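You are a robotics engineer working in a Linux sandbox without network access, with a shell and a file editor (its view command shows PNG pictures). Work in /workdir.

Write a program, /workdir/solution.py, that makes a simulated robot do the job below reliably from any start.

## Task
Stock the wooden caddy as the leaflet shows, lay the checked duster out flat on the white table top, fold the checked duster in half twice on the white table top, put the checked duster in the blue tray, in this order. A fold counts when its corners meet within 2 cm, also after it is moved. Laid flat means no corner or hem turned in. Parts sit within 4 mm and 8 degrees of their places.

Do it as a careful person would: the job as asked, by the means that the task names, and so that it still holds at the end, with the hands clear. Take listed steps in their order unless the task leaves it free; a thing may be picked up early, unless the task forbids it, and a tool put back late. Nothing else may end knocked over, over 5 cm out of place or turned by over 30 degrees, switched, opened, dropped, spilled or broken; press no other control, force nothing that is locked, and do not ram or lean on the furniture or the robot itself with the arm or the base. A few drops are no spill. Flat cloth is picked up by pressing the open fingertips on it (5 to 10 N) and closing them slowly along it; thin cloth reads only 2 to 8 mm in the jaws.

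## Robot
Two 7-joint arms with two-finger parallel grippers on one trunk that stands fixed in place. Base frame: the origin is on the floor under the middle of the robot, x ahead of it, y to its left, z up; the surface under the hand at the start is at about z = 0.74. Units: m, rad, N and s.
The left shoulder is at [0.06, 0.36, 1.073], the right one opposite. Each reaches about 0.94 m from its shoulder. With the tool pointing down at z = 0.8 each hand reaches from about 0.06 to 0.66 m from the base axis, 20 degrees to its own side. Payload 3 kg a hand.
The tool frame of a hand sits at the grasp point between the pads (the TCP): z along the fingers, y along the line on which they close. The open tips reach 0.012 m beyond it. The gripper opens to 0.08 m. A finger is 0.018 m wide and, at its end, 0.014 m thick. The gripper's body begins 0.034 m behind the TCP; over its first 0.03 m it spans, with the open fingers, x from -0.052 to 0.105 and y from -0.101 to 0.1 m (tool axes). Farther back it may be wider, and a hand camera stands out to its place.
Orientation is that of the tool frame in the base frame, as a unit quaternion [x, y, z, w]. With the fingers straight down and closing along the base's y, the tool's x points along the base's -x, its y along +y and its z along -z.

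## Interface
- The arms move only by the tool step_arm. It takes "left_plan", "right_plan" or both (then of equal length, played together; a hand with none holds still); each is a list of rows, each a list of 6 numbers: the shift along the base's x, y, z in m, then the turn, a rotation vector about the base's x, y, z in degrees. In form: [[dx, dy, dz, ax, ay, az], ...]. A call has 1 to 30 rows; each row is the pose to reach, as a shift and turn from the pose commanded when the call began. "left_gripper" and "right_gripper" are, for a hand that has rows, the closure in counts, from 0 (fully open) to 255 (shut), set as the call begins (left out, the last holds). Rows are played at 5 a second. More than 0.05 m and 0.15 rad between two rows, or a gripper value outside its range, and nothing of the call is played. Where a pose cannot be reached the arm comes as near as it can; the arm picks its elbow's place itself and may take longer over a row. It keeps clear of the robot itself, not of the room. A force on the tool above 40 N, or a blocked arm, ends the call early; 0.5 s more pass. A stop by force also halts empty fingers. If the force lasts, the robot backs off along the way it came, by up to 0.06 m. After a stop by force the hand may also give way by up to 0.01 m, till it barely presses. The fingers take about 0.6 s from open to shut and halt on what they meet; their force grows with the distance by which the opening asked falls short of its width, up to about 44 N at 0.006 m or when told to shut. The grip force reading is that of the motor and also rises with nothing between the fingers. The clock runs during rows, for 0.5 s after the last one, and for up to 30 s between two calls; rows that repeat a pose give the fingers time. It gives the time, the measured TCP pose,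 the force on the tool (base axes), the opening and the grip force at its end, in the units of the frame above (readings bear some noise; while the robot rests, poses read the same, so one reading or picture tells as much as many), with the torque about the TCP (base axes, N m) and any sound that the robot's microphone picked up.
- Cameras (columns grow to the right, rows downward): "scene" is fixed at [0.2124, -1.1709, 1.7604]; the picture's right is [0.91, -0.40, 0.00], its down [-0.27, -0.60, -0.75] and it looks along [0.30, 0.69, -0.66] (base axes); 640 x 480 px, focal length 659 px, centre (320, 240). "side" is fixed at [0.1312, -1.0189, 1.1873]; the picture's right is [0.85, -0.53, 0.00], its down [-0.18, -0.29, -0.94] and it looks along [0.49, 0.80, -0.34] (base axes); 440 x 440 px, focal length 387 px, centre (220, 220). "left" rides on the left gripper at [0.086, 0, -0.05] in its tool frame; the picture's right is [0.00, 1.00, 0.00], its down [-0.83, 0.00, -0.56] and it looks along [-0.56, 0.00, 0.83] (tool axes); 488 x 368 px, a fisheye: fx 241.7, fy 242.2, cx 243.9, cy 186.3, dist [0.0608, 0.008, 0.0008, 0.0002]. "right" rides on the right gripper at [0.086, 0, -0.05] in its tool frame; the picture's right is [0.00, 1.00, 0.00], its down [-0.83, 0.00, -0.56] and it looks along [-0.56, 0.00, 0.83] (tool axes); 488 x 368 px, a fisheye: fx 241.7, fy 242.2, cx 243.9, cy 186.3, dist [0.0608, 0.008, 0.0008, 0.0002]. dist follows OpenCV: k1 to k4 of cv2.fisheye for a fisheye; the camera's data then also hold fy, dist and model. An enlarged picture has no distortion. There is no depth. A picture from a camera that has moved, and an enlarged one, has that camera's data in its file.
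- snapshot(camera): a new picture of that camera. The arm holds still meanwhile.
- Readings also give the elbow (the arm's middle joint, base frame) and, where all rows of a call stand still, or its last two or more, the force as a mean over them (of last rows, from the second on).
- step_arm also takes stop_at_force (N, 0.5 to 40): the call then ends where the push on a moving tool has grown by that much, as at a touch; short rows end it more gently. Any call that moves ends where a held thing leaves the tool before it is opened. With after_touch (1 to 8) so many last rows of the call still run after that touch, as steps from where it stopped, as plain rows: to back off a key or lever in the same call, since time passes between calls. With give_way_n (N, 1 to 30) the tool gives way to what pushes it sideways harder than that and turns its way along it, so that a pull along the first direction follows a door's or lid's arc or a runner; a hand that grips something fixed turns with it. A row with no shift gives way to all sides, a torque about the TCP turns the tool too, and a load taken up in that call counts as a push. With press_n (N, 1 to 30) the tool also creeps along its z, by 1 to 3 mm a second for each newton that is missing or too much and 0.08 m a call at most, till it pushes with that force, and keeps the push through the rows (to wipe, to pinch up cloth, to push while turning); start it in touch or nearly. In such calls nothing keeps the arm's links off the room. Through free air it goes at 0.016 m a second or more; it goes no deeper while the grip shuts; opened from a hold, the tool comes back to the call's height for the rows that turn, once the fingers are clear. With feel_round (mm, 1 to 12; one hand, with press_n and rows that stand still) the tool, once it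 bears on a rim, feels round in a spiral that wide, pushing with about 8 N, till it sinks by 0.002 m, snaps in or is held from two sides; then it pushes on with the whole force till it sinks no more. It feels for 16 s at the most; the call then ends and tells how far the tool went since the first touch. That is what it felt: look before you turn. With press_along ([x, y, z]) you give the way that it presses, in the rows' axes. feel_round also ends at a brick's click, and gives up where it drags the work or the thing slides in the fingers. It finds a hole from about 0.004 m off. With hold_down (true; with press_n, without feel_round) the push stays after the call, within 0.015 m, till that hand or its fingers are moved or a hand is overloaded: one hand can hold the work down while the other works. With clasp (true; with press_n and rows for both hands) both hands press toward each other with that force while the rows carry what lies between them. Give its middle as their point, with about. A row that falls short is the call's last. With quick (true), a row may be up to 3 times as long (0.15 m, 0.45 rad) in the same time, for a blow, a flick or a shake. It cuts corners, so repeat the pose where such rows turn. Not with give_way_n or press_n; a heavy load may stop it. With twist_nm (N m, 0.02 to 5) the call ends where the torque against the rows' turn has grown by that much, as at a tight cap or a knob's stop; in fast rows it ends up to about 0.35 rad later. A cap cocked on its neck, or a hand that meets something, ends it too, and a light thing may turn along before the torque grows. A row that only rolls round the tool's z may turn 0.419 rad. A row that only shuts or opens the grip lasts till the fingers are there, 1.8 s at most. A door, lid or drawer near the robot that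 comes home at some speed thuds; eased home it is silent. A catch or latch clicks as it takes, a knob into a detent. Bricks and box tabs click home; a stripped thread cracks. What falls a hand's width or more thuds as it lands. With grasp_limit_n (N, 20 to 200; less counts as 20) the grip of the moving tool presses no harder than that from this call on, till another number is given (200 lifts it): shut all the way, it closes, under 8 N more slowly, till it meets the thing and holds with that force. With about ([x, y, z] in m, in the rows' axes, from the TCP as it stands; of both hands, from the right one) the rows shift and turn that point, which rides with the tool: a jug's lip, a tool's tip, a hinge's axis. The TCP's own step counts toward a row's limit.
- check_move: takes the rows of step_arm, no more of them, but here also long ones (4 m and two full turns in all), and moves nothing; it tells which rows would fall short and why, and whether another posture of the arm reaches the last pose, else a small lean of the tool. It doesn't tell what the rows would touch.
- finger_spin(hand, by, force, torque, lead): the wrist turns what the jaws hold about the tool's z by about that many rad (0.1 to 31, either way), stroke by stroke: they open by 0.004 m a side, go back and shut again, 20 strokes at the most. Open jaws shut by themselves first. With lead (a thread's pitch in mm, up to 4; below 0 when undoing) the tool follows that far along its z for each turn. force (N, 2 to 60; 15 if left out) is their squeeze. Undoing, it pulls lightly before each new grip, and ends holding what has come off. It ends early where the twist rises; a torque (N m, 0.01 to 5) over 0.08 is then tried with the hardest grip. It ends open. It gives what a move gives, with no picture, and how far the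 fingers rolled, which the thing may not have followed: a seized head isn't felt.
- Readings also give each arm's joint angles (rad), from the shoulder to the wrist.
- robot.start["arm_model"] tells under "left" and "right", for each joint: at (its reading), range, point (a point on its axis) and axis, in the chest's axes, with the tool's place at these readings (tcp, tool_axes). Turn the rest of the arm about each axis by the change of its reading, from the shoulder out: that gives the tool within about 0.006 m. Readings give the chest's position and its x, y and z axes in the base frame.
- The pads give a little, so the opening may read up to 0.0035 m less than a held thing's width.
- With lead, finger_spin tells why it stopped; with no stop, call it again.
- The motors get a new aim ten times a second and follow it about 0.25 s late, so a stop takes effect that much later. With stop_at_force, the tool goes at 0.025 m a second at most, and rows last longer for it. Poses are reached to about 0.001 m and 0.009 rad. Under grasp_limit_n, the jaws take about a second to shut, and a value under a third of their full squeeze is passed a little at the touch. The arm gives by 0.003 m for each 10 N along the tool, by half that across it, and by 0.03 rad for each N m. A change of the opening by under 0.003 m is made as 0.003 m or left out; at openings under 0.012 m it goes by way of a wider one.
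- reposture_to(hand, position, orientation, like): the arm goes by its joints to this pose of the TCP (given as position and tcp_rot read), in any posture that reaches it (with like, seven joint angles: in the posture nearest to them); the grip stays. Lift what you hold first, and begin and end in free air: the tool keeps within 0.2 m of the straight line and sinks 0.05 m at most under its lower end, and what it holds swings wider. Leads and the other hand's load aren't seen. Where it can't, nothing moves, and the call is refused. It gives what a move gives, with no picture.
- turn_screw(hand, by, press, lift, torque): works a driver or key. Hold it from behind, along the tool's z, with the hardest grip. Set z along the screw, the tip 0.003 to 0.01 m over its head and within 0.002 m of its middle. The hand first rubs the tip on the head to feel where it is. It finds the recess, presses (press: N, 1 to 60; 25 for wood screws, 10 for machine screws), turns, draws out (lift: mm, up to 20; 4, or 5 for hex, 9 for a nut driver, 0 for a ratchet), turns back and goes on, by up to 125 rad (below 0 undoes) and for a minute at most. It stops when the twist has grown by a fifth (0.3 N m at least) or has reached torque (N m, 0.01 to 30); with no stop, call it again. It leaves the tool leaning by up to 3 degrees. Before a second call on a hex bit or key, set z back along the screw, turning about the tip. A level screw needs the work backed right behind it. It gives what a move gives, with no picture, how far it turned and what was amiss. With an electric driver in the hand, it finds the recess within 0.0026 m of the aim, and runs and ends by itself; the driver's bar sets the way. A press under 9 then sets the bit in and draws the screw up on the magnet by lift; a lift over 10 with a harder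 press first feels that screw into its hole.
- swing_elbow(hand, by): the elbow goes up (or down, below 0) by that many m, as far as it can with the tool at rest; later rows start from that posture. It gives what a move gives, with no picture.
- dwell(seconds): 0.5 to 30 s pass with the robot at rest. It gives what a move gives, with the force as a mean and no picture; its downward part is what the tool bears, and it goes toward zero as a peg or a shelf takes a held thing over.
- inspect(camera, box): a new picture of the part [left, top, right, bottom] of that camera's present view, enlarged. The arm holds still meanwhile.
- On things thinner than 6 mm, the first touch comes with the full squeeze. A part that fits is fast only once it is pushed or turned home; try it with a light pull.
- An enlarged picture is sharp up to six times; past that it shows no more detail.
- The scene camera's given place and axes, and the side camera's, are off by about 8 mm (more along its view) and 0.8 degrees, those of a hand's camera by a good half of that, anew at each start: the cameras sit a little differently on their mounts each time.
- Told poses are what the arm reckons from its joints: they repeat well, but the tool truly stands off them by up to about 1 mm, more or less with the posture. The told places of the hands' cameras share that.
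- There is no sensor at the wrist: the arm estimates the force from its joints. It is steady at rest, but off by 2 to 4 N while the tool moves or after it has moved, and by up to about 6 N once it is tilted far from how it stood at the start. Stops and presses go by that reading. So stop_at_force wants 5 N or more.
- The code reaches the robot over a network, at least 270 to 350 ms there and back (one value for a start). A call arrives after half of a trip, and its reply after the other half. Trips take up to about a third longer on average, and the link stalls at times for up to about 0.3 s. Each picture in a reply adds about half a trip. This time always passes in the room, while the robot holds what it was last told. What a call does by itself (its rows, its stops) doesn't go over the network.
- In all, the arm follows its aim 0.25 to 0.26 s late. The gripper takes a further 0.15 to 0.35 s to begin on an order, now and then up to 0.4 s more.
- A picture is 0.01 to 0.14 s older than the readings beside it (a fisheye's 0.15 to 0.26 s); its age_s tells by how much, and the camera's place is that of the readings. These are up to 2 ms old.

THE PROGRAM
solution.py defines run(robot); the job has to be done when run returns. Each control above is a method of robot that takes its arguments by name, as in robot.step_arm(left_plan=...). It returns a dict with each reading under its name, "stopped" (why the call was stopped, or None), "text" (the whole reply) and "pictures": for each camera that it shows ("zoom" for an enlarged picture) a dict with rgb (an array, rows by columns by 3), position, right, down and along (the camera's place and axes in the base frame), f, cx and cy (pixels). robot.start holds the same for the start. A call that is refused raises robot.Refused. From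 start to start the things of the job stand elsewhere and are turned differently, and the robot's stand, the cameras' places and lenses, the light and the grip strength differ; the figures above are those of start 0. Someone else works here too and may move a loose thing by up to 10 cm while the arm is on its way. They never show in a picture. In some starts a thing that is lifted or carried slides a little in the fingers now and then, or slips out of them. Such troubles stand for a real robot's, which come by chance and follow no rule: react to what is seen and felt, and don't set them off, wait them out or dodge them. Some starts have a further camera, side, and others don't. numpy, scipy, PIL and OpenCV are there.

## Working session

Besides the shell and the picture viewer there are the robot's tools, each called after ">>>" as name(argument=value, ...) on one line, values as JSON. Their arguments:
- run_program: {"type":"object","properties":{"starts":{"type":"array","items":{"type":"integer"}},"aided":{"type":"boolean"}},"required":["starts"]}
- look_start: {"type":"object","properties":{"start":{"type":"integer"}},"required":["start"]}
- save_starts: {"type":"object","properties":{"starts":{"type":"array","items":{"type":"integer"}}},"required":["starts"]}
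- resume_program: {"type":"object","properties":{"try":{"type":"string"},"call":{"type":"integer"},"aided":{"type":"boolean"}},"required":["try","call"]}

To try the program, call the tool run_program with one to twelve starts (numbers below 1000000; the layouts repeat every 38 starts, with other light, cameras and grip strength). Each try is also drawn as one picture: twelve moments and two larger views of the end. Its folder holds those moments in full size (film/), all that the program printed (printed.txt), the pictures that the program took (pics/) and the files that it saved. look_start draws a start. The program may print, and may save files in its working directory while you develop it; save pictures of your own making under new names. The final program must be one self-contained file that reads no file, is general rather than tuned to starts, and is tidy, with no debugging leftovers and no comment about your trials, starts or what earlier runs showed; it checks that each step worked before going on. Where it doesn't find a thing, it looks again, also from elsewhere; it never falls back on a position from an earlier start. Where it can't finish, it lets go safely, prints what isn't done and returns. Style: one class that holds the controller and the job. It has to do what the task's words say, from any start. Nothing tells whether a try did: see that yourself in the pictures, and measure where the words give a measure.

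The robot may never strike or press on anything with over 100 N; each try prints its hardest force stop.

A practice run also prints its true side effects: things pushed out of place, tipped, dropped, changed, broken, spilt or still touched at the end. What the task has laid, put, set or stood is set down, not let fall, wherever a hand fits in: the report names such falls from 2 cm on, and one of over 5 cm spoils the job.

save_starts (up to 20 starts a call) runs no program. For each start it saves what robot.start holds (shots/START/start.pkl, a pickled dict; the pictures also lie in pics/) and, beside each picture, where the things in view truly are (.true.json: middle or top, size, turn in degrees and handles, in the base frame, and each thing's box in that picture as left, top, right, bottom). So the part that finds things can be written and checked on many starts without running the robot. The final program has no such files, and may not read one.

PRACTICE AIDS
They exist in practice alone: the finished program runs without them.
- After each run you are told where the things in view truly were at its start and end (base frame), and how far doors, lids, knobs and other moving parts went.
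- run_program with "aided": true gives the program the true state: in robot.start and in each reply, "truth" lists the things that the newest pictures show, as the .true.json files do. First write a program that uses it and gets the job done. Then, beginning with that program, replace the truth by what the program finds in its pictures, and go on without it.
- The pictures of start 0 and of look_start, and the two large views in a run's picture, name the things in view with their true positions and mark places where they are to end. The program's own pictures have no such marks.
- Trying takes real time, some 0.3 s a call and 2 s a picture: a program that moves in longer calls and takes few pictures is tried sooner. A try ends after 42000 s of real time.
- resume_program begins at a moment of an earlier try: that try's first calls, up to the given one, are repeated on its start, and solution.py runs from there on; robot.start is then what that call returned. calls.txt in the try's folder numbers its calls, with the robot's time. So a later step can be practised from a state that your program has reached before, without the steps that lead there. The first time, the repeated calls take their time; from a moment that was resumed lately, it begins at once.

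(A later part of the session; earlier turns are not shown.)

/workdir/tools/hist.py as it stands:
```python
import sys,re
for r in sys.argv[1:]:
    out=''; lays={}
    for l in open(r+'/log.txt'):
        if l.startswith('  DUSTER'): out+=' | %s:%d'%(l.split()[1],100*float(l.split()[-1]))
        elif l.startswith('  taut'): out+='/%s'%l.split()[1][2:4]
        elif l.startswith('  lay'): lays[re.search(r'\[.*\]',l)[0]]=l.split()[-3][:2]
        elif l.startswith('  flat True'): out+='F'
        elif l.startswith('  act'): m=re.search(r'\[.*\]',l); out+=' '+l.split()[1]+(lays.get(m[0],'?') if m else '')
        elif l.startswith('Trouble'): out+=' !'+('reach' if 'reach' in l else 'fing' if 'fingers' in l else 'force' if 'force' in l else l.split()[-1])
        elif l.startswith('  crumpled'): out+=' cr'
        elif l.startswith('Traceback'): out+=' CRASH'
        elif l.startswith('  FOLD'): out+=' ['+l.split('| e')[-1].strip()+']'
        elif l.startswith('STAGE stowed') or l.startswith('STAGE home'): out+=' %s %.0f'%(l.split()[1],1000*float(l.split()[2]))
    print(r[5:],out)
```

>>> run_program(starts=[191,252,241,266,267,268,269,270,271,272,273,274], aided=true)

```text
start 191: the program ran to its end; ended at 1093 s after 516 calls; force stops 0; side effects: none; picture: runs/112_start191/film.png
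truly, at the start (base frame, m): wooden caddy middle [0.748, 0.236, 0.78], turned 76.0 degrees; white sleeving spool middle [0.554, 0.506, 0.762], turned 127.0 degrees; red sleeving spool middle [0.744, 0.442, 0.762], turned -60.0 degrees; yellow sleeving spool middle [0.618, 0.288, 0.762], turned -131.0 degrees; green sleeving spool middle [0.652, 0.484, 0.762], turned 44.0 degrees; blue terminal pot middle [0.59, 0.214, 0.764], turned 10.0 degrees; red terminal pot middle [0.598, 0.036, 0.764], turned -86.0 degrees; yellow terminal pot middle [0.877, 0.49, 0.764], turned 155.0 degrees; amber tape roll middle [0.519, 0.108, 0.749], turned -40.0 degrees; amber tape roll middle [0.583, 0.406, 0.749], turned 106.0 degrees; amber tape roll middle [0.875, 0.399, 0.749], turned 94.0 degrees; checked duster middle [0.687, -0.141, 0.766], its own corners [[0.574, -0.076, 0.741], [0.688, -0.132, 0.741], [0.79, -0.191, 0.741], [0.66, -0.113, 0.805]], 17% lying open; white table top top [0.73, -0.124, 0.74], turned -100.0 degrees; tray top [0.639, -0.534, 0.744], turned -87.0 degrees; blue tray middle [0.639, -0.534, 0.757], turned -87.0 degrees
truly, at the end (base frame, m): wooden caddy middle [0.748, 0.238, 0.78], turned 77.0 degrees; white sleeving spool middle [0.691, 0.156, 0.78], turned -13.0 degrees; red sleeving spool middle [0.705, 0.215, 0.78], turned -67.0 degrees; yellow sleeving spool middle [0.721, 0.276, 0.78], turned -110.0 degrees; green sleeving spool middle [0.735, 0.337, 0.78], turned 4.0 degrees; blue terminal pot middle [0.755, 0.14, 0.77], turned -80.0 degrees; red terminal pot middle [0.768, 0.195, 0.77], turned -136.0 degrees; yellow terminal pot middle [0.78, 0.25, 0.77], turned -174.0 degrees; amber tape roll middle [0.798, 0.317, 0.767], turned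 -10.0 degrees; amber tape roll middle [0.799, 0.318, 0.786], turned 86.0 degrees; amber tape roll middle [0.799, 0.317, 0.805], turned 84.0 degrees; checked duster middle [0.64, -0.529, 0.748], its own corners [[0.562, -0.628, 0.749], [0.564, -0.629, 0.75], [0.572, -0.631, 0.751], [0.567, -0.629, 0.745]], 27% lying open; white table top top [0.73, -0.124, 0.74], turned -100.0 degrees; tray top [0.637, -0.529, 0.744], turned -87.0 degrees; blue tray middle [0.637, -0.529, 0.757], turned -87.0 degrees

start 252: the program ran to its end; ended at 620 s after 300 calls; force stops 0; side effects: sk cloth on the floor; picture: runs/112_start252/film.png
truly, at the start (base frame, m): wooden caddy middle [0.745, 0.238, 0.78], turned -104.0 degrees; white sleeving spool middle [0.6, 0.47, 0.762], turned -107.0 degrees; red sleeving spool middle [0.593, 0.397, 0.762], turned 97.0 degrees; yellow sleeving spool middle [0.497, 0.114, 0.762], turned -103.0 degrees; green sleeving spool middle [0.46, 0.035, 0.762], turned 131.0 degrees; blue terminal pot middle [0.507, 0.504, 0.764], turned 47.0 degrees; red terminal pot middle [0.538, 0.04, 0.764], turned -47.0 degrees; yellow terminal pot middle [0.776, 0.442, 0.764], turned -95.0 degrees; amber tape roll middle [0.479, 0.389, 0.749], turned 1.0 degrees; amber tape roll middle [0.604, 0.292, 0.749], turned -124.0 degrees; amber tape roll middle [0.705, 0.432, 0.749], turned -95.0 degrees; checked duster middle [0.607, -0.167, 0.765], its own corners [[0.497, -0.13, 0.753], [0.585, -0.153, 0.741], [0.707, -0.253, 0.742], [0.524, -0.167, 0.749]], 22% lying open; white table top top [0.66, -0.17, 0.74], turned -101.0 degrees; tray top [0.58, -0.446, 0.744], turned -89.0 degrees; blue tray middle [0.58, -0.446, 0.757],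 turned -89.0 degrees
truly, at the end (base frame, m): wooden caddy middle [0.746, 0.231, 0.78], turned -108.0 degrees; white sleeving spool middle [0.807, 0.308, 0.78], turned -132.0 degrees; red sleeving spool middle [0.788, 0.249, 0.78], turned 84.0 degrees; yellow sleeving spool middle [0.77, 0.191, 0.78], turned -146.0 degrees; green sleeving spool middle [0.752, 0.133, 0.78], turned 137.0 degrees; blue terminal pot middle [0.747, 0.327, 0.77], turned -103.0 degrees; red terminal pot middle [0.73, 0.274, 0.77], turned -26.0 degrees; yellow terminal pot middle [0.713, 0.221, 0.77], turned 145.0 degrees; amber tape roll middle [0.688, 0.157, 0.786], turned -9.0 degrees; amber tape roll middle [0.688, 0.157, 0.767], turned -114.0 degrees; amber tape roll middle [0.688, 0.157, 0.805], turned 165.0 degrees; checked duster middle [0.233, -0.196, 0.02], its own corners [[0.24, -0.083, 0.004], [0.195, -0.208, 0.001], [0.202, -0.316, 0.001], [0.104, -0.226, 0.003]], 26% lying open; white table top top [0.66, -0.17, 0.74], turned -101.0 degrees; tray top [0.583, -0.449, 0.744], turned -89.0 degrees; blue tray middle [0.583, -0.449, 0.757], turned -89.0 degrees

start 241: the program ran to its end; ended at 1300 s after 585 calls; force stops 0; side effects: none; picture: runs/112_start241/film.png
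truly, at the start (base frame, m): wooden caddy middle [0.644, 0.473, 0.78], turned -74.0 degrees; white sleeving spool middle [0.292, 0.634, 0.762], turned -161.0 degrees; red sleeving spool middle [0.39, 0.636, 0.762], turned 111.0 degrees; yellow sleeving spool middle [0.422, 0.396, 0.762], turned 154.0 degrees; green sleeving spool middle [0.52, 0.305, 0.762], turned 84.0 degrees; blue terminal pot middle [0.595, 0.221, 0.764], turned 136.0 degrees; red terminal pot middle [0.451, 0.275, 0.764], turned -29.0 degrees; yellow terminal pot middle [0.609, 0.688, 0.764], turned -33.0 degrees; amber tape roll middle [0.33, 0.561, 0.749], turned -108.0 degrees; amber tape roll middle [0.473, 0.497, 0.749], turned -100.0 degrees; amber tape roll middle [0.484, 0.652, 0.749], turned -109.0 degrees; checked duster middle [0.613, 0.029, 0.768], its own corners [[0.49, 0.073, 0.747], [0.59, 0.033, 0.741], [0.707, 0.033, 0.741], [0.603, 0.004, 0.802]], 15% lying open; white table top top [0.726, 0.092, 0.74], turned -77.0 degrees; tray top [0.788, -0.288, 0.744], turned -76.0 degrees; caddy leaflet middle [0.823, 0.569, 0.873], turned -76.0 degrees
truly, at the end (base frame, m): wooden caddy middle [0.646, 0.472, 0.78], turned -74.0 degrees; white sleeving spool middle [0.654, 0.572, 0.78], turned 180.0 degrees; red sleeving spool middle [0.671, 0.512, 0.78], turned -8.0 degrees; yellow sleeving spool middle [0.689, 0.452, 0.78], turned -126.0 degrees; green sleeving spool middle [0.707, 0.392, 0.78], turned 84.0 degrees; blue terminal pot middle [0.593, 0.553, 0.77], turned 76.0 degrees; red terminal pot middle [0.608, 0.5, 0.77], turned 2.0 degrees; yellow terminal pot middle [0.625, 0.446, 0.77], turned -100.0 degrees; amber tape roll middle [0.64, 0.379, 0.786], turned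 -137.0 degrees; amber tape roll middle [0.64, 0.379, 0.767], turned -120.0 degrees; amber tape roll middle [0.64, 0.377, 0.805], turned -148.0 degrees; checked duster middle [0.786, -0.297, 0.748], its own corners [[0.729, -0.403, 0.749], [0.728, -0.4, 0.747], [0.73, -0.409, 0.747], [0.724, -0.401, 0.75]], 26% lying open; white table top top [0.726, 0.092, 0.74], turned -77.0 degrees; tray top [0.788, -0.29, 0.744], turned -75.0 degrees

start 266: the program ran to its end; ended at 1853 s after 821 calls; force stops 0; side effects: none; picture: runs/112_start266/film.png
truly, at the start (base frame, m): wooden caddy middle [0.66, 0.216, 0.78], turned -86.0 degrees; white sleeving spool middle [0.523, 0.24, 0.762], turned -17.0 degrees; red sleeving spool middle [0.424, 0.304, 0.762], turned -158.0 degrees; yellow sleeving spool middle [0.492, 0.041, 0.762], turned -63.0 degrees; green sleeving spool middle [0.713, 0.41, 0.762], turned 6.0 degrees; blue terminal pot middle [0.446, 0.237, 0.764], turned -117.0 degrees; red terminal pot middle [0.526, 0.165, 0.764], turned -179.0 degrees; yellow terminal pot middle [0.65, 0.507, 0.764], turned 78.0 degrees; amber tape roll middle [0.53, 0.38, 0.749], turned -110.0 degrees; amber tape roll middle [0.468, 0.496, 0.749], turned 65.0 degrees; amber tape roll middle [0.574, 0.499, 0.749], turned 162.0 degrees; checked duster middle [0.627, -0.164, 0.765], its own corners [[0.549, -0.064, 0.743], [0.617, -0.151, 0.741], [0.72, -0.239, 0.741], [0.623, -0.098, 0.775]], 17% lying open; white table top top [0.723, -0.097, 0.74], turned -88.0 degrees; tray top [0.619, -0.489, 0.744], turned -104.0 degrees
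truly, at the end (base frame, m): wooden caddy middle [0.66, 0.214, 0.78], turned -86.0 degrees; white sleeving spool middle [0.689, 0.308, 0.78], turned -7.0 degrees; red sleeving spool middle [0.693, 0.247, 0.78], turned -153.0 degrees; yellow sleeving spool middle [0.697, 0.186, 0.78], turned -101.0 degrees; green sleeving spool middle [0.702, 0.125, 0.78], turned -23.0 degrees; blue terminal pot middle [0.625, 0.304, 0.77], turned -96.0 degrees; red terminal pot middle [0.63, 0.249, 0.77], turned 169.0 degrees; yellow terminal pot middle [0.634, 0.193, 0.77], turned -15.0 degrees; amber tape roll middle [0.635, 0.125, 0.767], turned -130.0 degrees; amber tape roll middle [0.636, 0.123, 0.786], turned -55.0 degrees; amber tape roll middle [0.636, 0.124, 0.805], turned 52.0 degrees; checked duster middle [0.63, -0.482, 0.751], its own corners [[0.53, -0.567, 0.745], [0.533, -0.573, 0.746], [0.537, -0.575, 0.748], [0.713, -0.467, 0.745]], 26% lying open; white table top top [0.723, -0.097, 0.74], turned -88.0 degrees; tray top [0.619, -0.489, 0.744], turned -105.0 degrees; blue tray middle [0.619, -0.489, 0.757], turned -105.0 degrees

start 267: the program ran to its end; ended at 110 s after 61 calls; force stops 0; side effects: none; picture: runs/112_start267/film.png
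truly, at the start (base frame, m): wooden caddy middle [0.748, 0.236, 0.78], turned 76.0 degrees; white sleeving spool middle [0.554, 0.506, 0.762], turned 127.0 degrees; red sleeving spool middle [0.744, 0.442, 0.762], turned -60.0 degrees; yellow sleeving spool middle [0.618, 0.288, 0.762], turned -131.0 degrees; green sleeving spool middle [0.652, 0.484, 0.762], turned 44.0 degrees; blue terminal pot middle [0.59, 0.214, 0.764], turned 10.0 degrees; red terminal pot middle [0.598, 0.036, 0.764], turned -86.0 degrees; yellow terminal pot middle [0.877, 0.49, 0.764], turned 155.0 degrees; amber tape roll middle [0.519, 0.108, 0.749], turned -40.0 degrees; amber tape roll middle [0.583, 0.406, 0.749], turned 106.0 degrees; amber tape roll middle [0.875, 0.399, 0.749], turned 94.0 degrees; checked duster middle [0.687, -0.141, 0.766], its own corners [[0.574, -0.076, 0.741], [0.688, -0.132, 0.741], [0.79, -0.191, 0.741], [0.66, -0.113, 0.805]], 17% lying open; white table top top [0.73, -0.124, 0.74], turned -100.0 degrees; tray top [0.639, -0.534, 0.744], turned -87.0 degrees
truly, at the end (base frame, m): wooden caddy middle [0.748, 0.236, 0.78], turned 76.0 degrees; white sleeving spool middle [0.554, 0.506, 0.762], turned 127.0 degrees; red sleeving spool middle [0.744, 0.442, 0.762], turned -60.0 degrees; yellow sleeving spool middle [0.648, 0.27, 0.762], turned -85.0 degrees; green sleeving spool middle [0.735, 0.336, 0.78], turned 4.0 degrees; blue terminal pot middle [0.59, 0.214, 0.764], turned 10.0 degrees; red terminal pot middle [0.598, 0.036, 0.764], turned -86.0 degrees; yellow terminal pot middle [0.877, 0.49, 0.764], turned 155.0 degrees; amber tape roll middle [0.519, 0.108, 0.749], turned -40.0 degrees; amber tape roll middle [0.583, 0.406, 0.749],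 turned 106.0 degrees; amber tape roll middle [0.875, 0.399, 0.749], turned 94.0 degrees; checked duster middle [0.687, -0.141, 0.766], its own corners [[0.574, -0.076, 0.741], [0.688, -0.132, 0.741], [0.79, -0.191, 0.741], [0.66, -0.113, 0.805]], 17% lying open; white table top top [0.73, -0.124, 0.74], turned -100.0 degrees; tray top [0.639, -0.534, 0.744], turned -87.0 degrees; caddy leaflet middle [1.018, 0.216, 0.873], turned -100.0 degrees; blue tray middle [0.639, -0.534, 0.757], turned -87.0 degrees

start 268: the program ran to its end; ended at 1154 s after 543 calls; force stops 0; side effects: none; picture: runs/112_start268/film.png
truly, at the start (base frame, m): wooden caddy middle [0.654, 0.505, 0.78], turned -78.0 degrees; white sleeving spool middle [0.438, 0.516, 0.762], turned -82.0 degrees; red sleeving spool middle [0.506, 0.689, 0.762], turned -5.0 degrees; yellow sleeving spool middle [0.484, 0.337, 0.762], turned 147.0 degrees; green sleeving spool middle [0.64, 0.674, 0.762], turned -92.0 degrees; blue terminal pot middle [0.64, 0.25, 0.764], turned -131.0 degrees; red terminal pot middle [0.447, 0.443, 0.764], turned -82.0 degrees; yellow terminal pot middle [0.745, 0.616, 0.764], turned -55.0 degrees; amber tape roll middle [0.373, 0.582, 0.749], turned -9.0 degrees; amber tape roll middle [0.5, 0.611, 0.749], turned 97.0 degrees; amber tape roll middle [0.526, 0.471, 0.749], turned 26.0 degrees; checked duster middle [0.682, 0.139, 0.765], its own corners [[0.567, 0.217, 0.741], [0.648, 0.151, 0.741], [0.817, 0.047, 0.743], [0.631, 0.052, 0.741]], 21% lying open; white table top top [0.785, 0.116, 0.74], turned -78.0 degrees; tray top [0.754, -0.284, 0.744], turned -69.0 degrees
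truly, at the end (base frame, m): wooden caddy middle [0.656, 0.504, 0.78], turned -81.0 degrees; white sleeving spool middle [0.676, 0.601, 0.78], turned -85.0 degrees; red sleeving spool middle [0.685, 0.54, 0.78], turned -137.0 degrees; yellow sleeving spool middle [0.695, 0.479, 0.78], turned 175.0 degrees; green sleeving spool middle [0.706, 0.419, 0.78], turned -114.0 degrees; blue terminal pot middle [0.614, 0.59, 0.77], turned -101.0 degrees; red terminal pot middle [0.622, 0.536, 0.77], turned -164.0 degrees; yellow terminal pot middle [0.632, 0.481, 0.77], turned 3.0 degrees; amber tape roll middle [0.639, 0.411, 0.805], turned -152.0 degrees; amber tape roll middle [0.639, 0.413, 0.786], turned 77.0 degrees; amber tape roll middle [0.638, 0.412, 0.767], turned 16.0 degrees; checked duster middle [0.759, -0.278, 0.749], its own corners [[0.734, -0.39, 0.755], [0.716, -0.388, 0.745], [0.721, -0.403, 0.745], [0.72, -0.393, 0.759]], 26% lying open; white table top top [0.785, 0.116, 0.74], turned -78.0 degrees; tray top [0.755, -0.279, 0.744], turned -71.0 degrees

start 269: the program ran to its end; ended at 1245 s after 567 calls; force stops 0; side effects: none; picture: runs/112_start269/film.png
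truly, at the start (base frame, m): wooden caddy middle [0.77, 0.295, 0.78], turned -77.0 degrees; white sleeving spool middle [0.597, 0.316, 0.762], turned 39.0 degrees; red sleeving spool middle [0.595, 0.246, 0.762], turned -169.0 degrees; yellow sleeving spool middle [0.52, 0.25, 0.762], turned -145.0 degrees; green sleeving spool middle [0.514, 0.089, 0.762], turned 141.0 degrees; blue terminal pot middle [0.473, 0.459, 0.764], turned -149.0 degrees; red terminal pot middle [0.566, 0.536, 0.764], turned -137.0 degrees; yellow terminal pot middle [0.776, 0.52, 0.764], turned -85.0 degrees; amber tape roll middle [0.511, 0.367, 0.749], turned 25.0 degrees; amber tape roll middle [0.706, 0.097, 0.749], turned -170.0 degrees; amber tape roll middle [0.599, 0.428, 0.749], turned -87.0 degrees; checked duster middle [0.78, -0.117, 0.768], its own corners [[0.665, -0.076, 0.752], [0.767, -0.114, 0.741], [0.893, -0.146, 0.741], [0.738, -0.144, 0.782]], 15% lying open; white table top top [0.8, -0.071, 0.74], turned -86.0 degrees; tray top [0.686, -0.467, 0.744], turned -56.0 degrees; blue tray middle [0.686, -0.467, 0.757], turned -56.0 degrees
truly, at the end (base frame, m): wooden caddy middle [0.775, 0.299, 0.78], turned -73.0 degrees; white sleeving spool middle [0.781, 0.398, 0.78], turned 53.0 degrees; red sleeving spool middle [0.8, 0.339, 0.78], turned -154.0 degrees; yellow sleeving spool middle [0.818, 0.281, 0.78], turned -71.0 degrees; green sleeving spool middle [0.836, 0.221, 0.78], turned 165.0 degrees; blue terminal pot middle [0.72, 0.379, 0.77], turned -155.0 degrees; red terminal pot middle [0.737, 0.326, 0.77], turned 116.0 degrees; yellow terminal pot middle [0.754, 0.273, 0.77], turned -120.0 degrees; amber tape roll middle [0.772, 0.205, 0.786], turned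 19.0 degrees; amber tape roll middle [0.77, 0.205, 0.767], turned -156.0 degrees; amber tape roll middle [0.772, 0.207, 0.805], turned -100.0 degrees; checked duster middle [0.692, -0.463, 0.748], its own corners [[0.671, -0.586, 0.746], [0.677, -0.588, 0.747], [0.683, -0.586, 0.752], [0.679, -0.586, 0.745]], 27% lying open; white table top top [0.8, -0.071, 0.74], turned -86.0 degrees; tray top [0.687, -0.465, 0.744], turned -56.0 degrees

start 270: the program ran to its end; ended at 1760 s after 794 calls; force stops 0; side effects: none; picture: runs/112_start270/film.png
truly, at the start (base frame, m): wooden caddy middle [0.71, 0.28, 0.78], turned -77.0 degrees; white sleeving spool middle [0.646, 0.46, 0.762], turned -78.0 degrees; red sleeving spool middle [0.581, 0.238, 0.762], turned 105.0 degrees; yellow sleeving spool middle [0.466, 0.167, 0.762], turned -119.0 degrees; green sleeving spool middle [0.636, 0.05, 0.762], turned 36.0 degrees; blue terminal pot middle [0.454, 0.331, 0.764], turned -94.0 degrees; red terminal pot middle [0.431, 0.261, 0.764], turned -105.0 degrees; yellow terminal pot middle [0.672, 0.54, 0.764], turned 45.0 degrees; amber tape roll middle [0.461, 0.46, 0.749], turned 32.0 degrees; amber tape roll middle [0.54, 0.341, 0.749], turned -106.0 degrees; amber tape roll middle [0.499, 0.553, 0.749], turned 45.0 degrees; checked duster middle [0.678, -0.125, 0.765], its own corners [[0.548, -0.074, 0.741], [0.634, -0.126, 0.741], [0.799, -0.21, 0.741], [0.631, -0.151, 0.779]], 19% lying open; white table top top [0.77, -0.078, 0.74], turned -88.0 degrees; tray top [0.744, -0.513, 0.744], turned -90.0 degrees
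truly, at the end (base frame, m): wooden caddy middle [0.711, 0.278, 0.78], turned -78.0 degrees; white sleeving spool middle [0.727, 0.376, 0.78], turned -89.0 degrees; red sleeving spool middle [0.739, 0.315, 0.78], turned 125.0 degrees; yellow sleeving spool middle [0.751, 0.256, 0.78], turned -159.0 degrees; green sleeving spool middle [0.764, 0.195, 0.78], turned 45.0 degrees; blue terminal pot middle [0.665, 0.364, 0.77], turned -94.0 degrees; red terminal pot middle [0.676, 0.309, 0.77], turned -95.0 degrees; yellow terminal pot middle [0.688, 0.254, 0.77], turned -75.0 degrees; amber tape roll middle [0.697, 0.186, 0.786], turned 5.0 degrees; amber tape roll middle [0.697, 0.186, 0.767], turned -116.0 degrees; amber tape roll middle [0.698, 0.184, 0.805], turned 5.0 degrees; checked duster middle [0.741, -0.516, 0.748], its own corners [[0.668, -0.61, 0.761], [0.672, -0.59, 0.745], [0.659, -0.601, 0.758], [0.658, -0.604, 0.761]], 26% lying open; white table top top [0.77, -0.078, 0.74], turned -88.0 degrees; tray top [0.745, -0.506, 0.744], turned -90.0 degrees

start 271: the program ran to its end; ended at 1311 s after 620 calls; force stops 1, the hardest at 62 N; side effects: none; picture: runs/112_start271/film.png
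truly, at the start (base frame, m): wooden caddy middle [0.595, 0.379, 0.78], turned -82.0 degrees; white sleeving spool middle [0.334, 0.58, 0.762], turned -145.0 degrees; red sleeving spool middle [0.449, 0.473, 0.762], turned 17.0 degrees; yellow sleeving spool middle [0.45, 0.156, 0.762], turned 157.0 degrees; green sleeving spool middle [0.614, 0.159, 0.762], turned -115.0 degrees; blue terminal pot middle [0.708, 0.396, 0.764], turned 133.0 degrees; red terminal pot middle [0.387, 0.356, 0.764], turned -95.0 degrees; yellow terminal pot middle [0.577, 0.635, 0.764], turned -25.0 degrees; amber tape roll middle [0.343, 0.494, 0.749], turned 33.0 degrees; amber tape roll middle [0.439, 0.281, 0.749], turned -18.0 degrees; amber tape roll middle [0.466, 0.561, 0.749], turned -126.0 degrees; checked duster middle [0.554, -0.072, 0.763], its own corners [[0.478, 0.021, 0.748], [0.55, -0.04, 0.741], [0.649, -0.096, 0.741], [0.51, -0.114, 0.748]], 18% lying open; white table top top [0.704, -0.002, 0.74], turned -83.0 degrees; tray top [0.678, -0.403, 0.744], turned -59.0 degrees; blue tray middle [0.678, -0.403, 0.757], turned -59.0 degrees; caddy leaflet middle [0.858, 0.432, 0.873], turned -81.0 degrees
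truly, at the end (base frame, m): wooden caddy middle [0.599, 0.376, 0.78], turned -85.0 degrees; white sleeving spool middle [0.626, 0.47, 0.78], turned -168.0 degrees; red sleeving spool middle [0.632, 0.409, 0.78], turned 5.0 degrees; yellow sleeving spool middle [0.637, 0.347, 0.78], turned 125.0 degrees; green sleeving spool middle [0.642, 0.287, 0.78], turned -117.0 degrees; blue terminal pot middle [0.563, 0.466, 0.77], turned 53.0 degrees; red terminal pot middle [0.568, 0.411, 0.77], turned -35.0 degrees; yellow terminal pot middle [0.572, 0.355, 0.77], turned -125.0 degrees; amber tape roll middle [0.575, 0.284, 0.805], turned -97.0 degrees; amber tape roll middle [0.574, 0.285, 0.767], turned -18.0 degrees; amber tape roll middle [0.575, 0.285, 0.786], turned -146.0 degrees; checked duster middle [0.688, -0.4, 0.748], its own corners [[0.664, -0.524, 0.752], [0.665, -0.521, 0.753], [0.667, -0.521, 0.754], [0.664, -0.521, 0.748]], 26% lying open; white table top top [0.704, -0.002, 0.74], turned -83.0 degrees; tray top [0.676, -0.403, 0.744], turned -60.0 degrees

start 272: the program ran to its end; ended at 1170 s after 547 calls; force stops 0; side effects: none; picture: runs/112_start272/film.png
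truly, at the start (base frame, m): wooden caddy middle [0.797, 0.242, 0.78], turned -114.0 degrees; white sleeving spool middle [0.643, 0.431, 0.762], turned 37.0 degrees; red sleeving spool middle [0.745, 0.462, 0.762], turned 94.0 degrees; yellow sleeving spool middle [0.65, 0.327, 0.762], turned 153.0 degrees; green sleeving spool middle [0.518, 0.115, 0.762], turned -50.0 degrees; blue terminal pot middle [0.597, 0.028, 0.764], turned -111.0 degrees; red terminal pot middle [0.58, 0.345, 0.764], turned 80.0 degrees; yellow terminal pot middle [0.594, 0.519, 0.764], turned 92.0 degrees; amber tape roll middle [0.663, 0.513, 0.749], turned -104.0 degrees; amber tape roll middle [0.524, 0.45, 0.749], turned 89.0 degrees; amber tape roll middle [0.869, 0.447, 0.749], turned -120.0 degrees; checked duster middle [0.609, -0.221, 0.764], its own corners [[0.525, -0.134, 0.748], [0.611, -0.207, 0.741], [0.711, -0.264, 0.741], [0.538, -0.256, 0.741]], 19% lying open; white table top top [0.724, -0.159, 0.74], turned -101.0 degrees; tray top [0.526, -0.473, 0.744], turned -91.0 degrees; blue tray middle [0.526, -0.473, 0.757], turned -91.0 degrees
truly, at the end (base frame, m): wooden caddy middle [0.798, 0.242, 0.78], turned -114.0 degrees; white sleeving spool middle [0.869, 0.311, 0.78], turned -162.0 degrees; red sleeving spool middle [0.842, 0.255, 0.78], turned 115.0 degrees; yellow sleeving spool middle [0.817, 0.2, 0.78], turned 93.0 degrees; green sleeving spool middle [0.792, 0.144, 0.78], turned -59.0 degrees; blue terminal pot middle [0.81, 0.338, 0.77], turned -171.0 degrees; red terminal pot middle [0.788, 0.287, 0.77], turned 159.0 degrees; yellow terminal pot middle [0.764, 0.236, 0.77], turned -28.0 degrees; amber tape roll middle [0.732, 0.174, 0.805],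 turned -154.0 degrees; amber tape roll middle [0.733, 0.176, 0.767], turned 52.0 degrees; amber tape roll middle [0.732, 0.174, 0.786], turned -140.0 degrees; checked duster middle [0.528, -0.472, 0.748], its own corners [[0.446, -0.563, 0.745], [0.452, -0.563, 0.752], [0.449, -0.57, 0.748], [0.44, -0.559, 0.745]], 27% lying open; white table top top [0.724, -0.159, 0.74], turned -101.0 degrees; tray top [0.525, -0.472, 0.744], turned -91.0 degrees; blue tray middle [0.525, -0.472, 0.757], turned -91.0 degrees

start 273: the program ran to its end; ended at 1385 s after 617 calls; force stops 0; side effects: none; picture: runs/112_start273/film.png
truly, at the start (base frame, m): wooden caddy middle [0.658, 0.233, 0.78], turned -88.0 degrees; white sleeving spool middle [0.446, 0.36, 0.762], turned -26.0 degrees; red sleeving spool middle [0.519, 0.507, 0.762], turned -55.0 degrees; yellow sleeving spool middle [0.618, 0.416, 0.762], turned -67.0 degrees; green sleeving spool middle [0.533, 0.19, 0.762], turned -51.0 degrees; blue terminal pot middle [0.461, -0.034, 0.764], turned -15.0 degrees; red terminal pot middle [0.422, 0.135, 0.764], turned 44.0 degrees; yellow terminal pot middle [0.766, 0.27, 0.764], turned 89.0 degrees; amber tape roll middle [0.43, 0.451, 0.749], turned -128.0 degrees; amber tape roll middle [0.43, 0.243, 0.749], turned -121.0 degrees; amber tape roll middle [0.622, 0.499, 0.749], turned 105.0 degrees; checked duster middle [0.657, -0.17, 0.767], its own corners [[0.571, -0.063, 0.747], [0.622, -0.144, 0.741], [0.764, -0.259, 0.741], [0.597, -0.243, 0.741]], 19% lying open; white table top top [0.709, -0.137, 0.74], turned -92.0 degrees; tray top [0.552, -0.502, 0.744], turned -106.0 degrees; caddy leaflet middle [0.936, 0.277, 0.873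], turned -93.0 degrees; blue tray middle [0.552, -0.502, 0.757], turned -106.0 degrees
truly, at the end (base frame, m): wooden caddy middle [0.658, 0.233, 0.78], turned -88.0 degrees; white sleeving spool middle [0.691, 0.327, 0.78], turned -26.0 degrees; red sleeving spool middle [0.693, 0.265, 0.78], turned 166.0 degrees; yellow sleeving spool middle [0.694, 0.203, 0.78], turned -147.0 degrees; green sleeving spool middle [0.696, 0.141, 0.78], turned -61.0 degrees; blue terminal pot middle [0.626, 0.324, 0.77], turned -55.0 degrees; red terminal pot middle [0.628, 0.269, 0.77], turned 24.0 degrees; yellow terminal pot middle [0.63, 0.213, 0.77], turned -31.0 degrees; amber tape roll middle [0.629, 0.143, 0.786], turned 172.0 degrees; amber tape roll middle [0.629, 0.144, 0.767], turned -121.0 degrees; amber tape roll middle [0.629, 0.145, 0.805], turned 65.0 degrees; checked duster middle [0.563, -0.509, 0.748], its own corners [[0.471, -0.583, 0.751], [0.467, -0.59, 0.745], [0.466, -0.587, 0.747], [0.461, -0.573, 0.752]], 27% lying open; white table top top [0.709, -0.137, 0.74], turned -92.0 degrees; tray top [0.553, -0.502, 0.744], turned -105.0 degrees; blue tray middle [0.553, -0.502, 0.757], turned -105.0 degrees

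start 274: the program ran to its end; ended at 2304 s after 1004 calls; force stops 0; side effects: none; picture: runs/112_start274/film.png
truly, at the start (base frame, m): wooden caddy middle [0.832, 0.377, 0.78], turned -88.0 degrees; white sleeving spool middle [0.665, 0.324, 0.762], turned 6.0 degrees; red sleeving spool middle [0.596, 0.502, 0.762], turned 113.0 degrees; yellow sleeving spool middle [0.744, 0.133, 0.762], turned -32.0 degrees; green sleeving spool middle [0.582, 0.264, 0.762], turned -50.0 degrees; blue terminal pot middle [0.689, 0.522, 0.764], turned 171.0 degrees; red terminal pot middle [0.553, 0.357, 0.764], turned -72.0 degrees; yellow terminal pot middle [0.795, 0.557, 0.764], turned -36.0 degrees; amber tape roll middle [0.605, 0.587, 0.749], turned -20.0 degrees; amber tape roll middle [0.71, 0.441, 0.749], turned -99.0 degrees; amber tape roll middle [0.703, 0.595, 0.749], turned 71.0 degrees; checked duster middle [0.68, -0.085, 0.766], its own corners [[0.563, -0.041, 0.744], [0.648, -0.093, 0.741], [0.797, -0.149, 0.741], [0.618, -0.128, 0.755]], 18% lying open; white table top top [0.829, -0.048, 0.74], turned -93.0 degrees; tray top [0.768, -0.503, 0.744], turned -75.0 degrees
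truly, at the end (base frame, m): wooden caddy middle [0.833, 0.376, 0.78], turned -88.0 degrees; white sleeving spool middle [0.864, 0.47, 0.78], turned -4.0 degrees; red sleeving spool middle [0.868, 0.408, 0.78], turned 83.0 degrees; yellow sleeving spool middle [0.87, 0.346, 0.78], turned -172.0 degrees; green sleeving spool middle [0.873, 0.284, 0.78], turned -11.0 degrees; blue terminal pot middle [0.801, 0.467, 0.77], turned 161.0 degrees; red terminal pot middle [0.804, 0.411, 0.77], turned 149.0 degrees; yellow terminal pot middle [0.806, 0.356, 0.77], turned -85.0 degrees; amber tape roll middle [0.805, 0.285, 0.786], turned -60.0 degrees; amber tape roll middle [0.805, 0.287, 0.767], turned -108.0 degrees; amber tape roll middle [0.805, 0.287, 0.805], turned -29.0 degrees; checked duster middle [0.664, -0.059, 0.741], its own corners [[0.515, 0.154, 0.741], [0.83, 0.141, 0.741], [0.812, -0.271, 0.747], [0.498, -0.256, 0.741]], 100% lying open; white table top top [0.829, -0.048, 0.74], turned -93.0 degrees; tray top [0.765, -0.505, 0.744], turned -76.0 degrees; blue tray middle [0.765, -0.505, 0.757], turned -76.0 degrees
```

```bash
cd /workdir; python3 tools/hist.py runs/112*; tail -25 runs/112_start267/log.txt | cut -c1-200
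```

```text
112_start191  | 1:17 tr | 2:35 H1.0in/43 | 3:57 H2.2in/24 | 4:57 H1.3in/41 | 5:49 H1.5in/16 | 6:74 W2.8ou/34 | 7:78 sl | 8:100F | 9:100 | 10:100 | 11:100 | 12:51 | 13:51 | 14:26 | 15:26 | 16:27 | 17:27 | 18:27 stowed 10 home 11
112_start241  !fing | 1:15 tr | 2:36 H1.0in/18 | 3:44 H1.2in !repinch/33 | 4:56 H2.2in/20 | 5:68 H1.4in/16 | 6:65 H1.5in/16 | 7:70 W2.4ou/30 | 8:76 sl | 9:100F | 10:100 | 11:99 | 12:99 | 13:51 | 14:51 | 15:51 | 16:26 | 17:26 | 18:27 | 19:27 !missed | 20:26 | 21:26 | 22:26 stowed 10 home 10
112_start252  | 1:22 tr | 2:36 H1.3in/44 !reach CRASH
112_start266  | 1:17 tr | 2:40 H2.1in/15 | 3:77 H2.2in/19 | 4:92 W2.8ou/34 | 5:78 sl | 6:94 W2.9ou/33 | 7:76 sl | 8:99 W3.2ou/35 | 9:81 sl | 10:99 W3.2ou/35 | 11:81 sl | 12:99 W3.5ou/35 | 13:81 sl | 14:99 W3.3ou/35 | 15:81 sl | 16:99 W3.4ou/35 | 17:81 sl | 18:98 W3.9ou/35 | 19:81 sl | 20:99 W3.3ou/25 | 21:85 sl | 22:100F | 23:100 | 24:100 | 25:100 | 26:52 | 27:51 | 28:51 !missed | 29:51 | 30:51 | 31:51 | 32:26 | 33:26 | 34:27 | 35:27 | 36:27 | 37:25 stowed 208 home 209
112_start267  !one
112_start268  !fing | 1:21 tr | 2:44 H0.9in/43 | 3:55 H2.0on/23 | 4:93 W2.8ou/31 | 5:81 sl | 6:100F | 7:100 | 8:100 | 9:99 | 10:51 | 11:50 | 12:49 | 13:26 | 14:26 | 15:26 | 16:26 | 17:26 !missed | 18:26 | 19:27 | 20:26 stowed 22 home 21
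112_start269  | 1:15 tr | 2:35 H1.5in !one | 3:32 H1.1in/31 | 4:50 H1.7in !repinch/32 | 5:53 H1.2in !repinch/22 | 6:46 H1.2in/40 | 7:52 H1.5in/16 | 8:88 H2.0in/20 | 9:76 W2.1ou/35 | 10:81 sl | 11:100F | 12:100 | 13:98 | 14:98 | 15:51 | 16:51 | 17:51 | 18:26 | 19:26 | 20:26 | 21:26 | 22:26 stowed 12 home 13
112_start270  !one !one | 1:19 H1.1in/33 | 2:40 H1.0in/29 | 3:49 H1.3in/16 | 4:72 W1.6ou/26 | 5:76 sl | 6:94 W3.9ou/34 | 7:82 sl | 8:95 W4.1ou/34 | 9:83 sl | 10:97 W3.8ou/33 | 11:82 sl | 12:98 W3.8ou/34 | 13:87 sl | 14:97 W4.3ou/34 | 15:87 sl | 16:96 W4.6ou/34 | 17:87 sl | 18:96 W3.8ou/34 | 19:87 sl | 20:97 W3.9ou/35 | 21:79 sl | 22:99 W3.6ou !repinch/35 | 23:79 sl | 24:99F | 25:99 | 26:100 | 27:100 | 28:51 | 29:51 | 30:50 | 31:26 | 32:26 | 33:27 | 34:27 | 35:26 stowed 27 home 26
112_start271  !-3.165] !-3.179] !-3.253] !-3.253] !-2.956] | 1:18 tr | 2:31 H1.0in/24 | 3:57 H1.5in/16 | 4:60 H2.1in/16 | 5:81 W2.3ou/31 | 6:63 sl | 7:100 sl | 8:99 W3.5ou/35 | 9:77 sl | 10:100F | 11:100 | 12:99 !force | 13:99 sl | 14:100F | 15:100 | 16:98 | 17:50 | 18:51 | 19:26 | 20:26 | 21:27 | 22:26 | 23:26 | 24:26 stowed 6 home 7
112_start272  !one | 1:19 tr | 2:33 H1.2in/30 | 3:52 H2.4in/24 | 4:76 W2.1ou/20 | 5:66 sl | 6:79 W2.8ou/24 | 7:84 sl | 8:100F | 9:100 | 10:99 | 11:100 | 12:51 | 13:51 | 14:51 | 15:26 | 16:26 | 17:26 | 18:27 | 19:27 | 20:27 | 21:27 stowed 15 home 15
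112_start273  | 1:19 tr | 2:31 H1.1in/28 | 3:40 H1.6in !repinch/32 | 4:47 tr | 5:30 H0.9in/45 | 6:52 H1.5in/19 | 7:73 W2.4ou/27 | 8:77 sl | 9:100F | 10:100 | 11:100 !stopped | 12:100 !stopped | 13:100 | 14:100 | 15:51 | 16:51 | 17:50 !missed | 18:50 | 19:51 | 20:26 | 21:26 | 22:27 | 23:27 | 24:27 | 25:26 stowed 19 home 19
112_start274  !-1.945] !fing | 1:18 tr | 2:44 H1.5in !bare/34 | 3:61 H3.1in/34 | 4:89 W3.1ou/35 | 5:83 sl | 6:98F | 7:98 | 8:100 | 9:100 | 10:49 | 11:49 | 12:49 !missed | 13:50 | 14:50 !missed | 15:50 | 16:50 !missed !taken | 17:49 tr | 18:34 H0.7in/29 | 19:31 tr !repinch | 20:32 H0.6in/32 | 21:49 H1.3in/33 | 22:68 H1.7in/23 | 23:70 W1.7ou/31 | 24:68 sl | 25:89 W2.9ou/32 | 26:74 sl | 27:89 W3.0ou/31 | 28:77 sl | 29:76 W2.2ou/28 | 30:70 sl | 31:86 W2.9ou !repinch/23 | 32:66 sl | 33:81 W2.4ou/24 | 34:67 sl | 35:80 W1.9ou/22 | 36:65 sl | 37:76 W2.1ou/20 | 38:85 sl | 39:97 W2.5ou/24 | 40:84 sl | 41:98 W3.8ou/35 | 42:82 sl | 43:100F | 44:100 !there | 45:100F | 46:100 !there | 47:100F | 48:100 !there | 49:100F | 50:100 !there | 51:100F | 52:100 !there CRASH
#45 83.3/89 step  l n7 p[0.6517, 0.4832, 0.7729] f[-0.2, 1.4, -0.6] w0.0549  stop_at_force 
#46 85.5/91 step  l n1 p[0.6517, 0.4832, 0.7731] f[0.0, 1.3, -0.5] w0.0434  
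#47 87.3/92 step  l n5 p[0.6513, 0.4829, 0.8734] f[-0.9, 0.1, -0.3] w0.0434  
#48 89.4/95 repo  l n0 p[0.7353, 0.3339, 0.873] f[-1.3, 0.5, 0.1] w0.0434 dq 0.01 
#49 89.4/96 snap left  
  held [0.7369 0.3726] 0.81 [ 0.7174  0.378  -0.0942] [0.3255 0.198 ] 0.81
#50 91.7/98 step  l n4 p[0.7344, 0.3354, 0.8473] f[-0.9, 1.0, -0.4] w0.0434  
#51 94.9/101 step  l n12 p[0.7345, 0.3354, 0.7909] f[-2.1, 1.4, 1.0] w0.0434  stop_at_force 
  left [-0.3558  0.8321 -0.2013] 0.0
#52 96.3/102 step  l n1 p[0.7344, 0.3353, 0.791] f[-2.1, 1.3, 1.4] w0.0546  
#53 97.8/103 step  l n3 p[0.7339, 0.3359, 0.8805] f[-0.5, 0.7, -0.6] w0.0546  
#54 97.8/104 snap left  
  sits [-1.2295  0.3239] 0.85 1.0
  plan left yellow plan_seating 0.0 0.044
#55 100.4/105 repo  l n0 p[0.6172, 0.2878, 0.8737] f[-0.8, 1.6, 0.5] w0.0546 dq 0.03 
#56 100.4/106 snap left  
#57 102.8/108 step  l n3 p[0.6179, 0.2877, 0.803] f[-1.0, 0.2, 0.2] w0.0546  
#58 105.1/109 step  l n7 p[0.6182, 0.2875, 0.7729] f[-1.0, 1.0, 0.4] w0.0546  stop_at_force 
#59 107.4/111 step  l n1 p[0.6182, 0.2874, 0.7729] f[-1.1, 1.0, 0.3] w0.043  
  MOVED yellow sleeving spool [0.618, 0.288, 0.762] [0.647, 0.27, 0.762] -130.0 -87.0 tilt 0
#60 109.3/112 step  l n5 p[0.6176, 0.2874, 0.8734] f[-1.5, 0.5, 0.1] w0.0357  stopped in row 5 (left hand): the held thing left the tool; the commanded pose is now the measured one
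Trouble with the yellow spool: stopped in row 5 (left hand): the held thing left the tool; the commanded pose is now the measured one
#61 109.3/113 snap scene  
  TRUTH [([0.648, 0.27, 0.762], 0)]
STAGE stock FAILED the yellow spool: the hand cannot put it there
```

```bash
cd /workdir && tail -52 runs/112_start252/log.txt | head -34 | cut -c1-260; grep -n "DUSTER 2" -A22 runs/112_start252/log.txt | cut -c1-260
```

```text
#265 543.2/777 repo  r n0 p[0.5288, -0.2343, 1.1429] f[0.4, -0.3, -0.5] w0.0426 dq 0.02 
#266 543.2/778 snap right  
#267 547.8/787 repo  r n0 p[0.2843, -0.5956, 1.1854] f[0.7, 0.0, -0.7] w0.0426 dq 0.01 
#268 551.1/794 repo  r n0 p[-0.026, -0.5565, 1.1366] f[0.8, -0.9, 0.3] w0.0426 dq 0.08 
#269 551.1/795 snap right  
#270 556.3/804 repo  r n0 p[0.4734, -0.5616, 1.0379] f[-0.2, -0.6, -0.2] w0.0426 dq 0.02 
#271 556.3/806 snap right  
#272 559.5/812 repo  r n0 p[0.5332, -0.2373, 1.0374] f[-1.0, -0.6, -0.1] w0.0426 dq 0.19 
#273 559.5/814 snap right  
#274 562.4/820 repo  r n0 p[0.3323, -0.546, 1.04] f[-0.8, -0.5, -0.6] w0.0426 dq 0.02 
#275 566.1/828 repo  l n0 p[0.5819, 0.0283, 1.0384] f[1.3, -1.0, -0.2] w0.0416 dq 0.02 
#276 566.1/829 snap left  
#277 568.7/833 repo  l n0 p[0.6294, 0.2848, 1.038] f[1.1, -0.4, -0.4] w0.0416 dq 0.01 
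#278 568.7/834 snap left  
#279 573.2/843 repo  l n0 p[0.3858, 0.4093, 1.0397] f[-0.6, -0.7, 0.2] w0.0416 dq 0.01 
#280 579.1/854 repo  r n0 p[0.2178, -0.3955, 1.1865] f[-0.9, -0.1, -0.2] w0.0426 dq 0.00 
#281 579.1/855 snap right  
#282 585.5/869 repo  r n0 p[0.3599, -0.5714, 1.0379] f[-0.5, 0.0, 0.1] w0.0426 dq 0.03 
#283 585.5/870 snap right  
#284 588.8/875 repo  r n0 p[0.4201, -0.2467, 1.0376] f[-0.5, -1.3, -0.3] w0.0426 dq 0.01 
#285 588.8/877 snap right  
#286 592.0/882 repo  r n0 p[0.3327, -0.5463, 1.0399] f[0.1, -0.6, -0.7] w0.0426 dq 0.01 
#287 595.1/888 repo  l n0 p[0.4686, 0.0196, 1.038] f[1.1, 0.0, -0.6] w0.0416 dq 0.10 
#288 595.1/890 snap left  
#289 597.7/894 repo  l n0 p[0.5159, 0.2756, 1.0377] f[0.8, -0.7, -2.0] w0.0416 dq 0.00 
#290 597.7/895 snap left  
#291 601.9/904 repo  l n0 p[0.3862, 0.4097, 1.0398] f[0.6, 0.4, -1.1] w0.0416 dq 0.00 
#292 604.4/909 repo  r n0 p[0.4331, -0.5585, 0.8465] f[0.5, 0.0, 0.0] w0.0426 dq 0.03 
#293 605.9/912 step  r n3 p[0.4333, -0.5589, 0.7972] f[-1.1, -0.4, 0.2] w0.0394  
#294 608.2/916 step  r n7 p[0.4338, -0.5589, 0.7672] f[-0.2, -0.2, 0.3] w0.0394  stop_at_force 
#295 609.7/920 step  r n1 p[0.4338, -0.5588, 0.7673] f[-0.7, 0.2, 0.3] w0.0029  
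  MOVED blue tray [0.413, -0.673, 0.757] [0.583, -0.449, 0.758] -101.0 -90.0 tilt 0
#296 613.4/931 step  r n14 p[0.5811, -0.3334, 0.7669] f[-1.8, -2.2, -1.1] w0.0029  
#297 614.9/935 step  r n1 p[0.581, -0.333, 0.767] f[-1.0, -1.9, -0.9] w0.04  
277:  DUSTER 2 [[0.509, -0.015], [0.56, -0.087], [0.522, -0.415], [0.432, -0.251]] adj [ 88. 330. 187. 249.] 0.78 0.36
278-  lies [ -69. -134.  -15. -128.   38.   28.] [ 0.17 -0.07  0.19  0.22]
279-  holds 1.07 1.31
280-  lay 1.82 left right [ 0.7392 -0.1639 -0.1828] in inf 0.3
281-  act H1.3 [ 0.7392 -0.1639 -0.1828]
282-#223 456.0/575 repo  l n0 p[0.5017, -0.0447, 0.8409] f[0.7, -2.0, 0.5] w0.065 dq 0.02 
283-#224 458.6/576 repo  r n0 p[0.4986, -0.4144, 0.8413] f[-0.8, -0.3, 0.0] w0.0419 dq 0.05 
284-#225 461.4/579 step  l n6 p[0.502, -0.0449, 0.761] f[1.1, 0.1, 1.4] w0.041 r n6 p[0.4989, -0.4144, 0.761] f[-0.2, -0.5, 0.3] w0.0419  
285-#226 463.9/584 step  l n9 p[0.5022, -0.0451, 0.7552] f[-0.7, -0.5, 1.0] w0.041  stop_at_force stopped in row 8 (left hand): the force on the tool changed by as much as was asked; the commanded pose now lies on the row's line, as far along as the tool got
286-#227 466.4/590 step  r n9 p[0.4994, -0.4144, 0.7545] f[-0.1, -0.4, -0.1] w0.0419  stop_at_force stopped in row 8 (right hand): the force on the tool changed by as much as was asked; the commanded pose now lies on the row's line, as far along as the tool go
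287-#228 467.9/593 step  l n3 p[0.5014, -0.0449, 0.7547] f[-0.4, 0.0, 2.0] w0.041 r n3 p[0.4986, -0.4142, 0.7542] f[-0.4, -0.8, 2.9] w0.0419  
288-#229 473.8/612 step  l n1 p[0.5014, -0.0452, 0.7552] f[0.1, 0.8, 4.0] w0.0083 r n1 p[0.499, -0.4144, 0.7547] f[0.3, 1.3, 5.4] w0.0051  stop_at_force 
289-#230 475.3/616 step  l n3 p[0.5008, -0.0443, 0.7621] f[0.4, 0.3, -1.7] w0.0042 r n3 p[0.4983, -0.4141, 0.761] f[0.6, 0.1, -0.5] w0.0045  
290-#231 480.0/631 step  l n19 p[0.3039, 0.1052, 1.0316] f[-0.2, 0.2, 0.7] w0.0042 r n19 p[0.236, -0.2592, 1.0367] f[-0.3, -0.5, -0.4] w0.0045  
291-#232 483.0/639 step  l n12 p[0.3114, 0.1455, 1.0318] f[0.6, -4.0, -0.3] w0.0026 r n12 p[0.229, -0.3, 1.0369] f[-0.5, 1.1, -1.1] w0.0045  stop_at_force stopped in row 10 (right hand): the force on the tool changed by as much as was asked; the commanded pose
292-#233 484.1/644 step  l n1 p[0.3102, 0.1394, 1.0318] f[-0.8, -0.6, -0.9] w0.0026 r n1 p[0.2291, -0.2941, 1.0366] f[-0.1, -1.2, -1.1] w0.0045  
293-  taut 0.441
294-#234 485.6/649 step  l n28 p[0.3079, 0.1267, 0.9596] f[-0.3, -1.9, -0.2] w0.0026 r n28 p[0.2276, -0.3042, 0.986] f[-1.0, -0.4, -0.3] w0.0045  
295-Trouble in laying the duster out: a pose was out of reach
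296-#235 487.1/654 step  l n19 p[0.3079, 0.1268, 0.9691] f[0.8, -1.5, 0.3] w0.0026 r n19 p[0.2278, -0.3045, 0.9859] f[-0.7, 0.0, -0.4] w0.0045  
297-#236 488.7/660 step  l n1 p[0.3078, 0.1269, 0.9692] f[1.0, -0.7, 0.6] w0.0416  
298-#237 490.3/665 step  l n4 p[0.3082, 0.1268, 1.0489] f[0.8, -0.7, 0.1] w0.0416  
299-  MOVED checked duster [0.237, -0.232, 0.791] [0.233, -0.196, 0.02] None None tilt None
```

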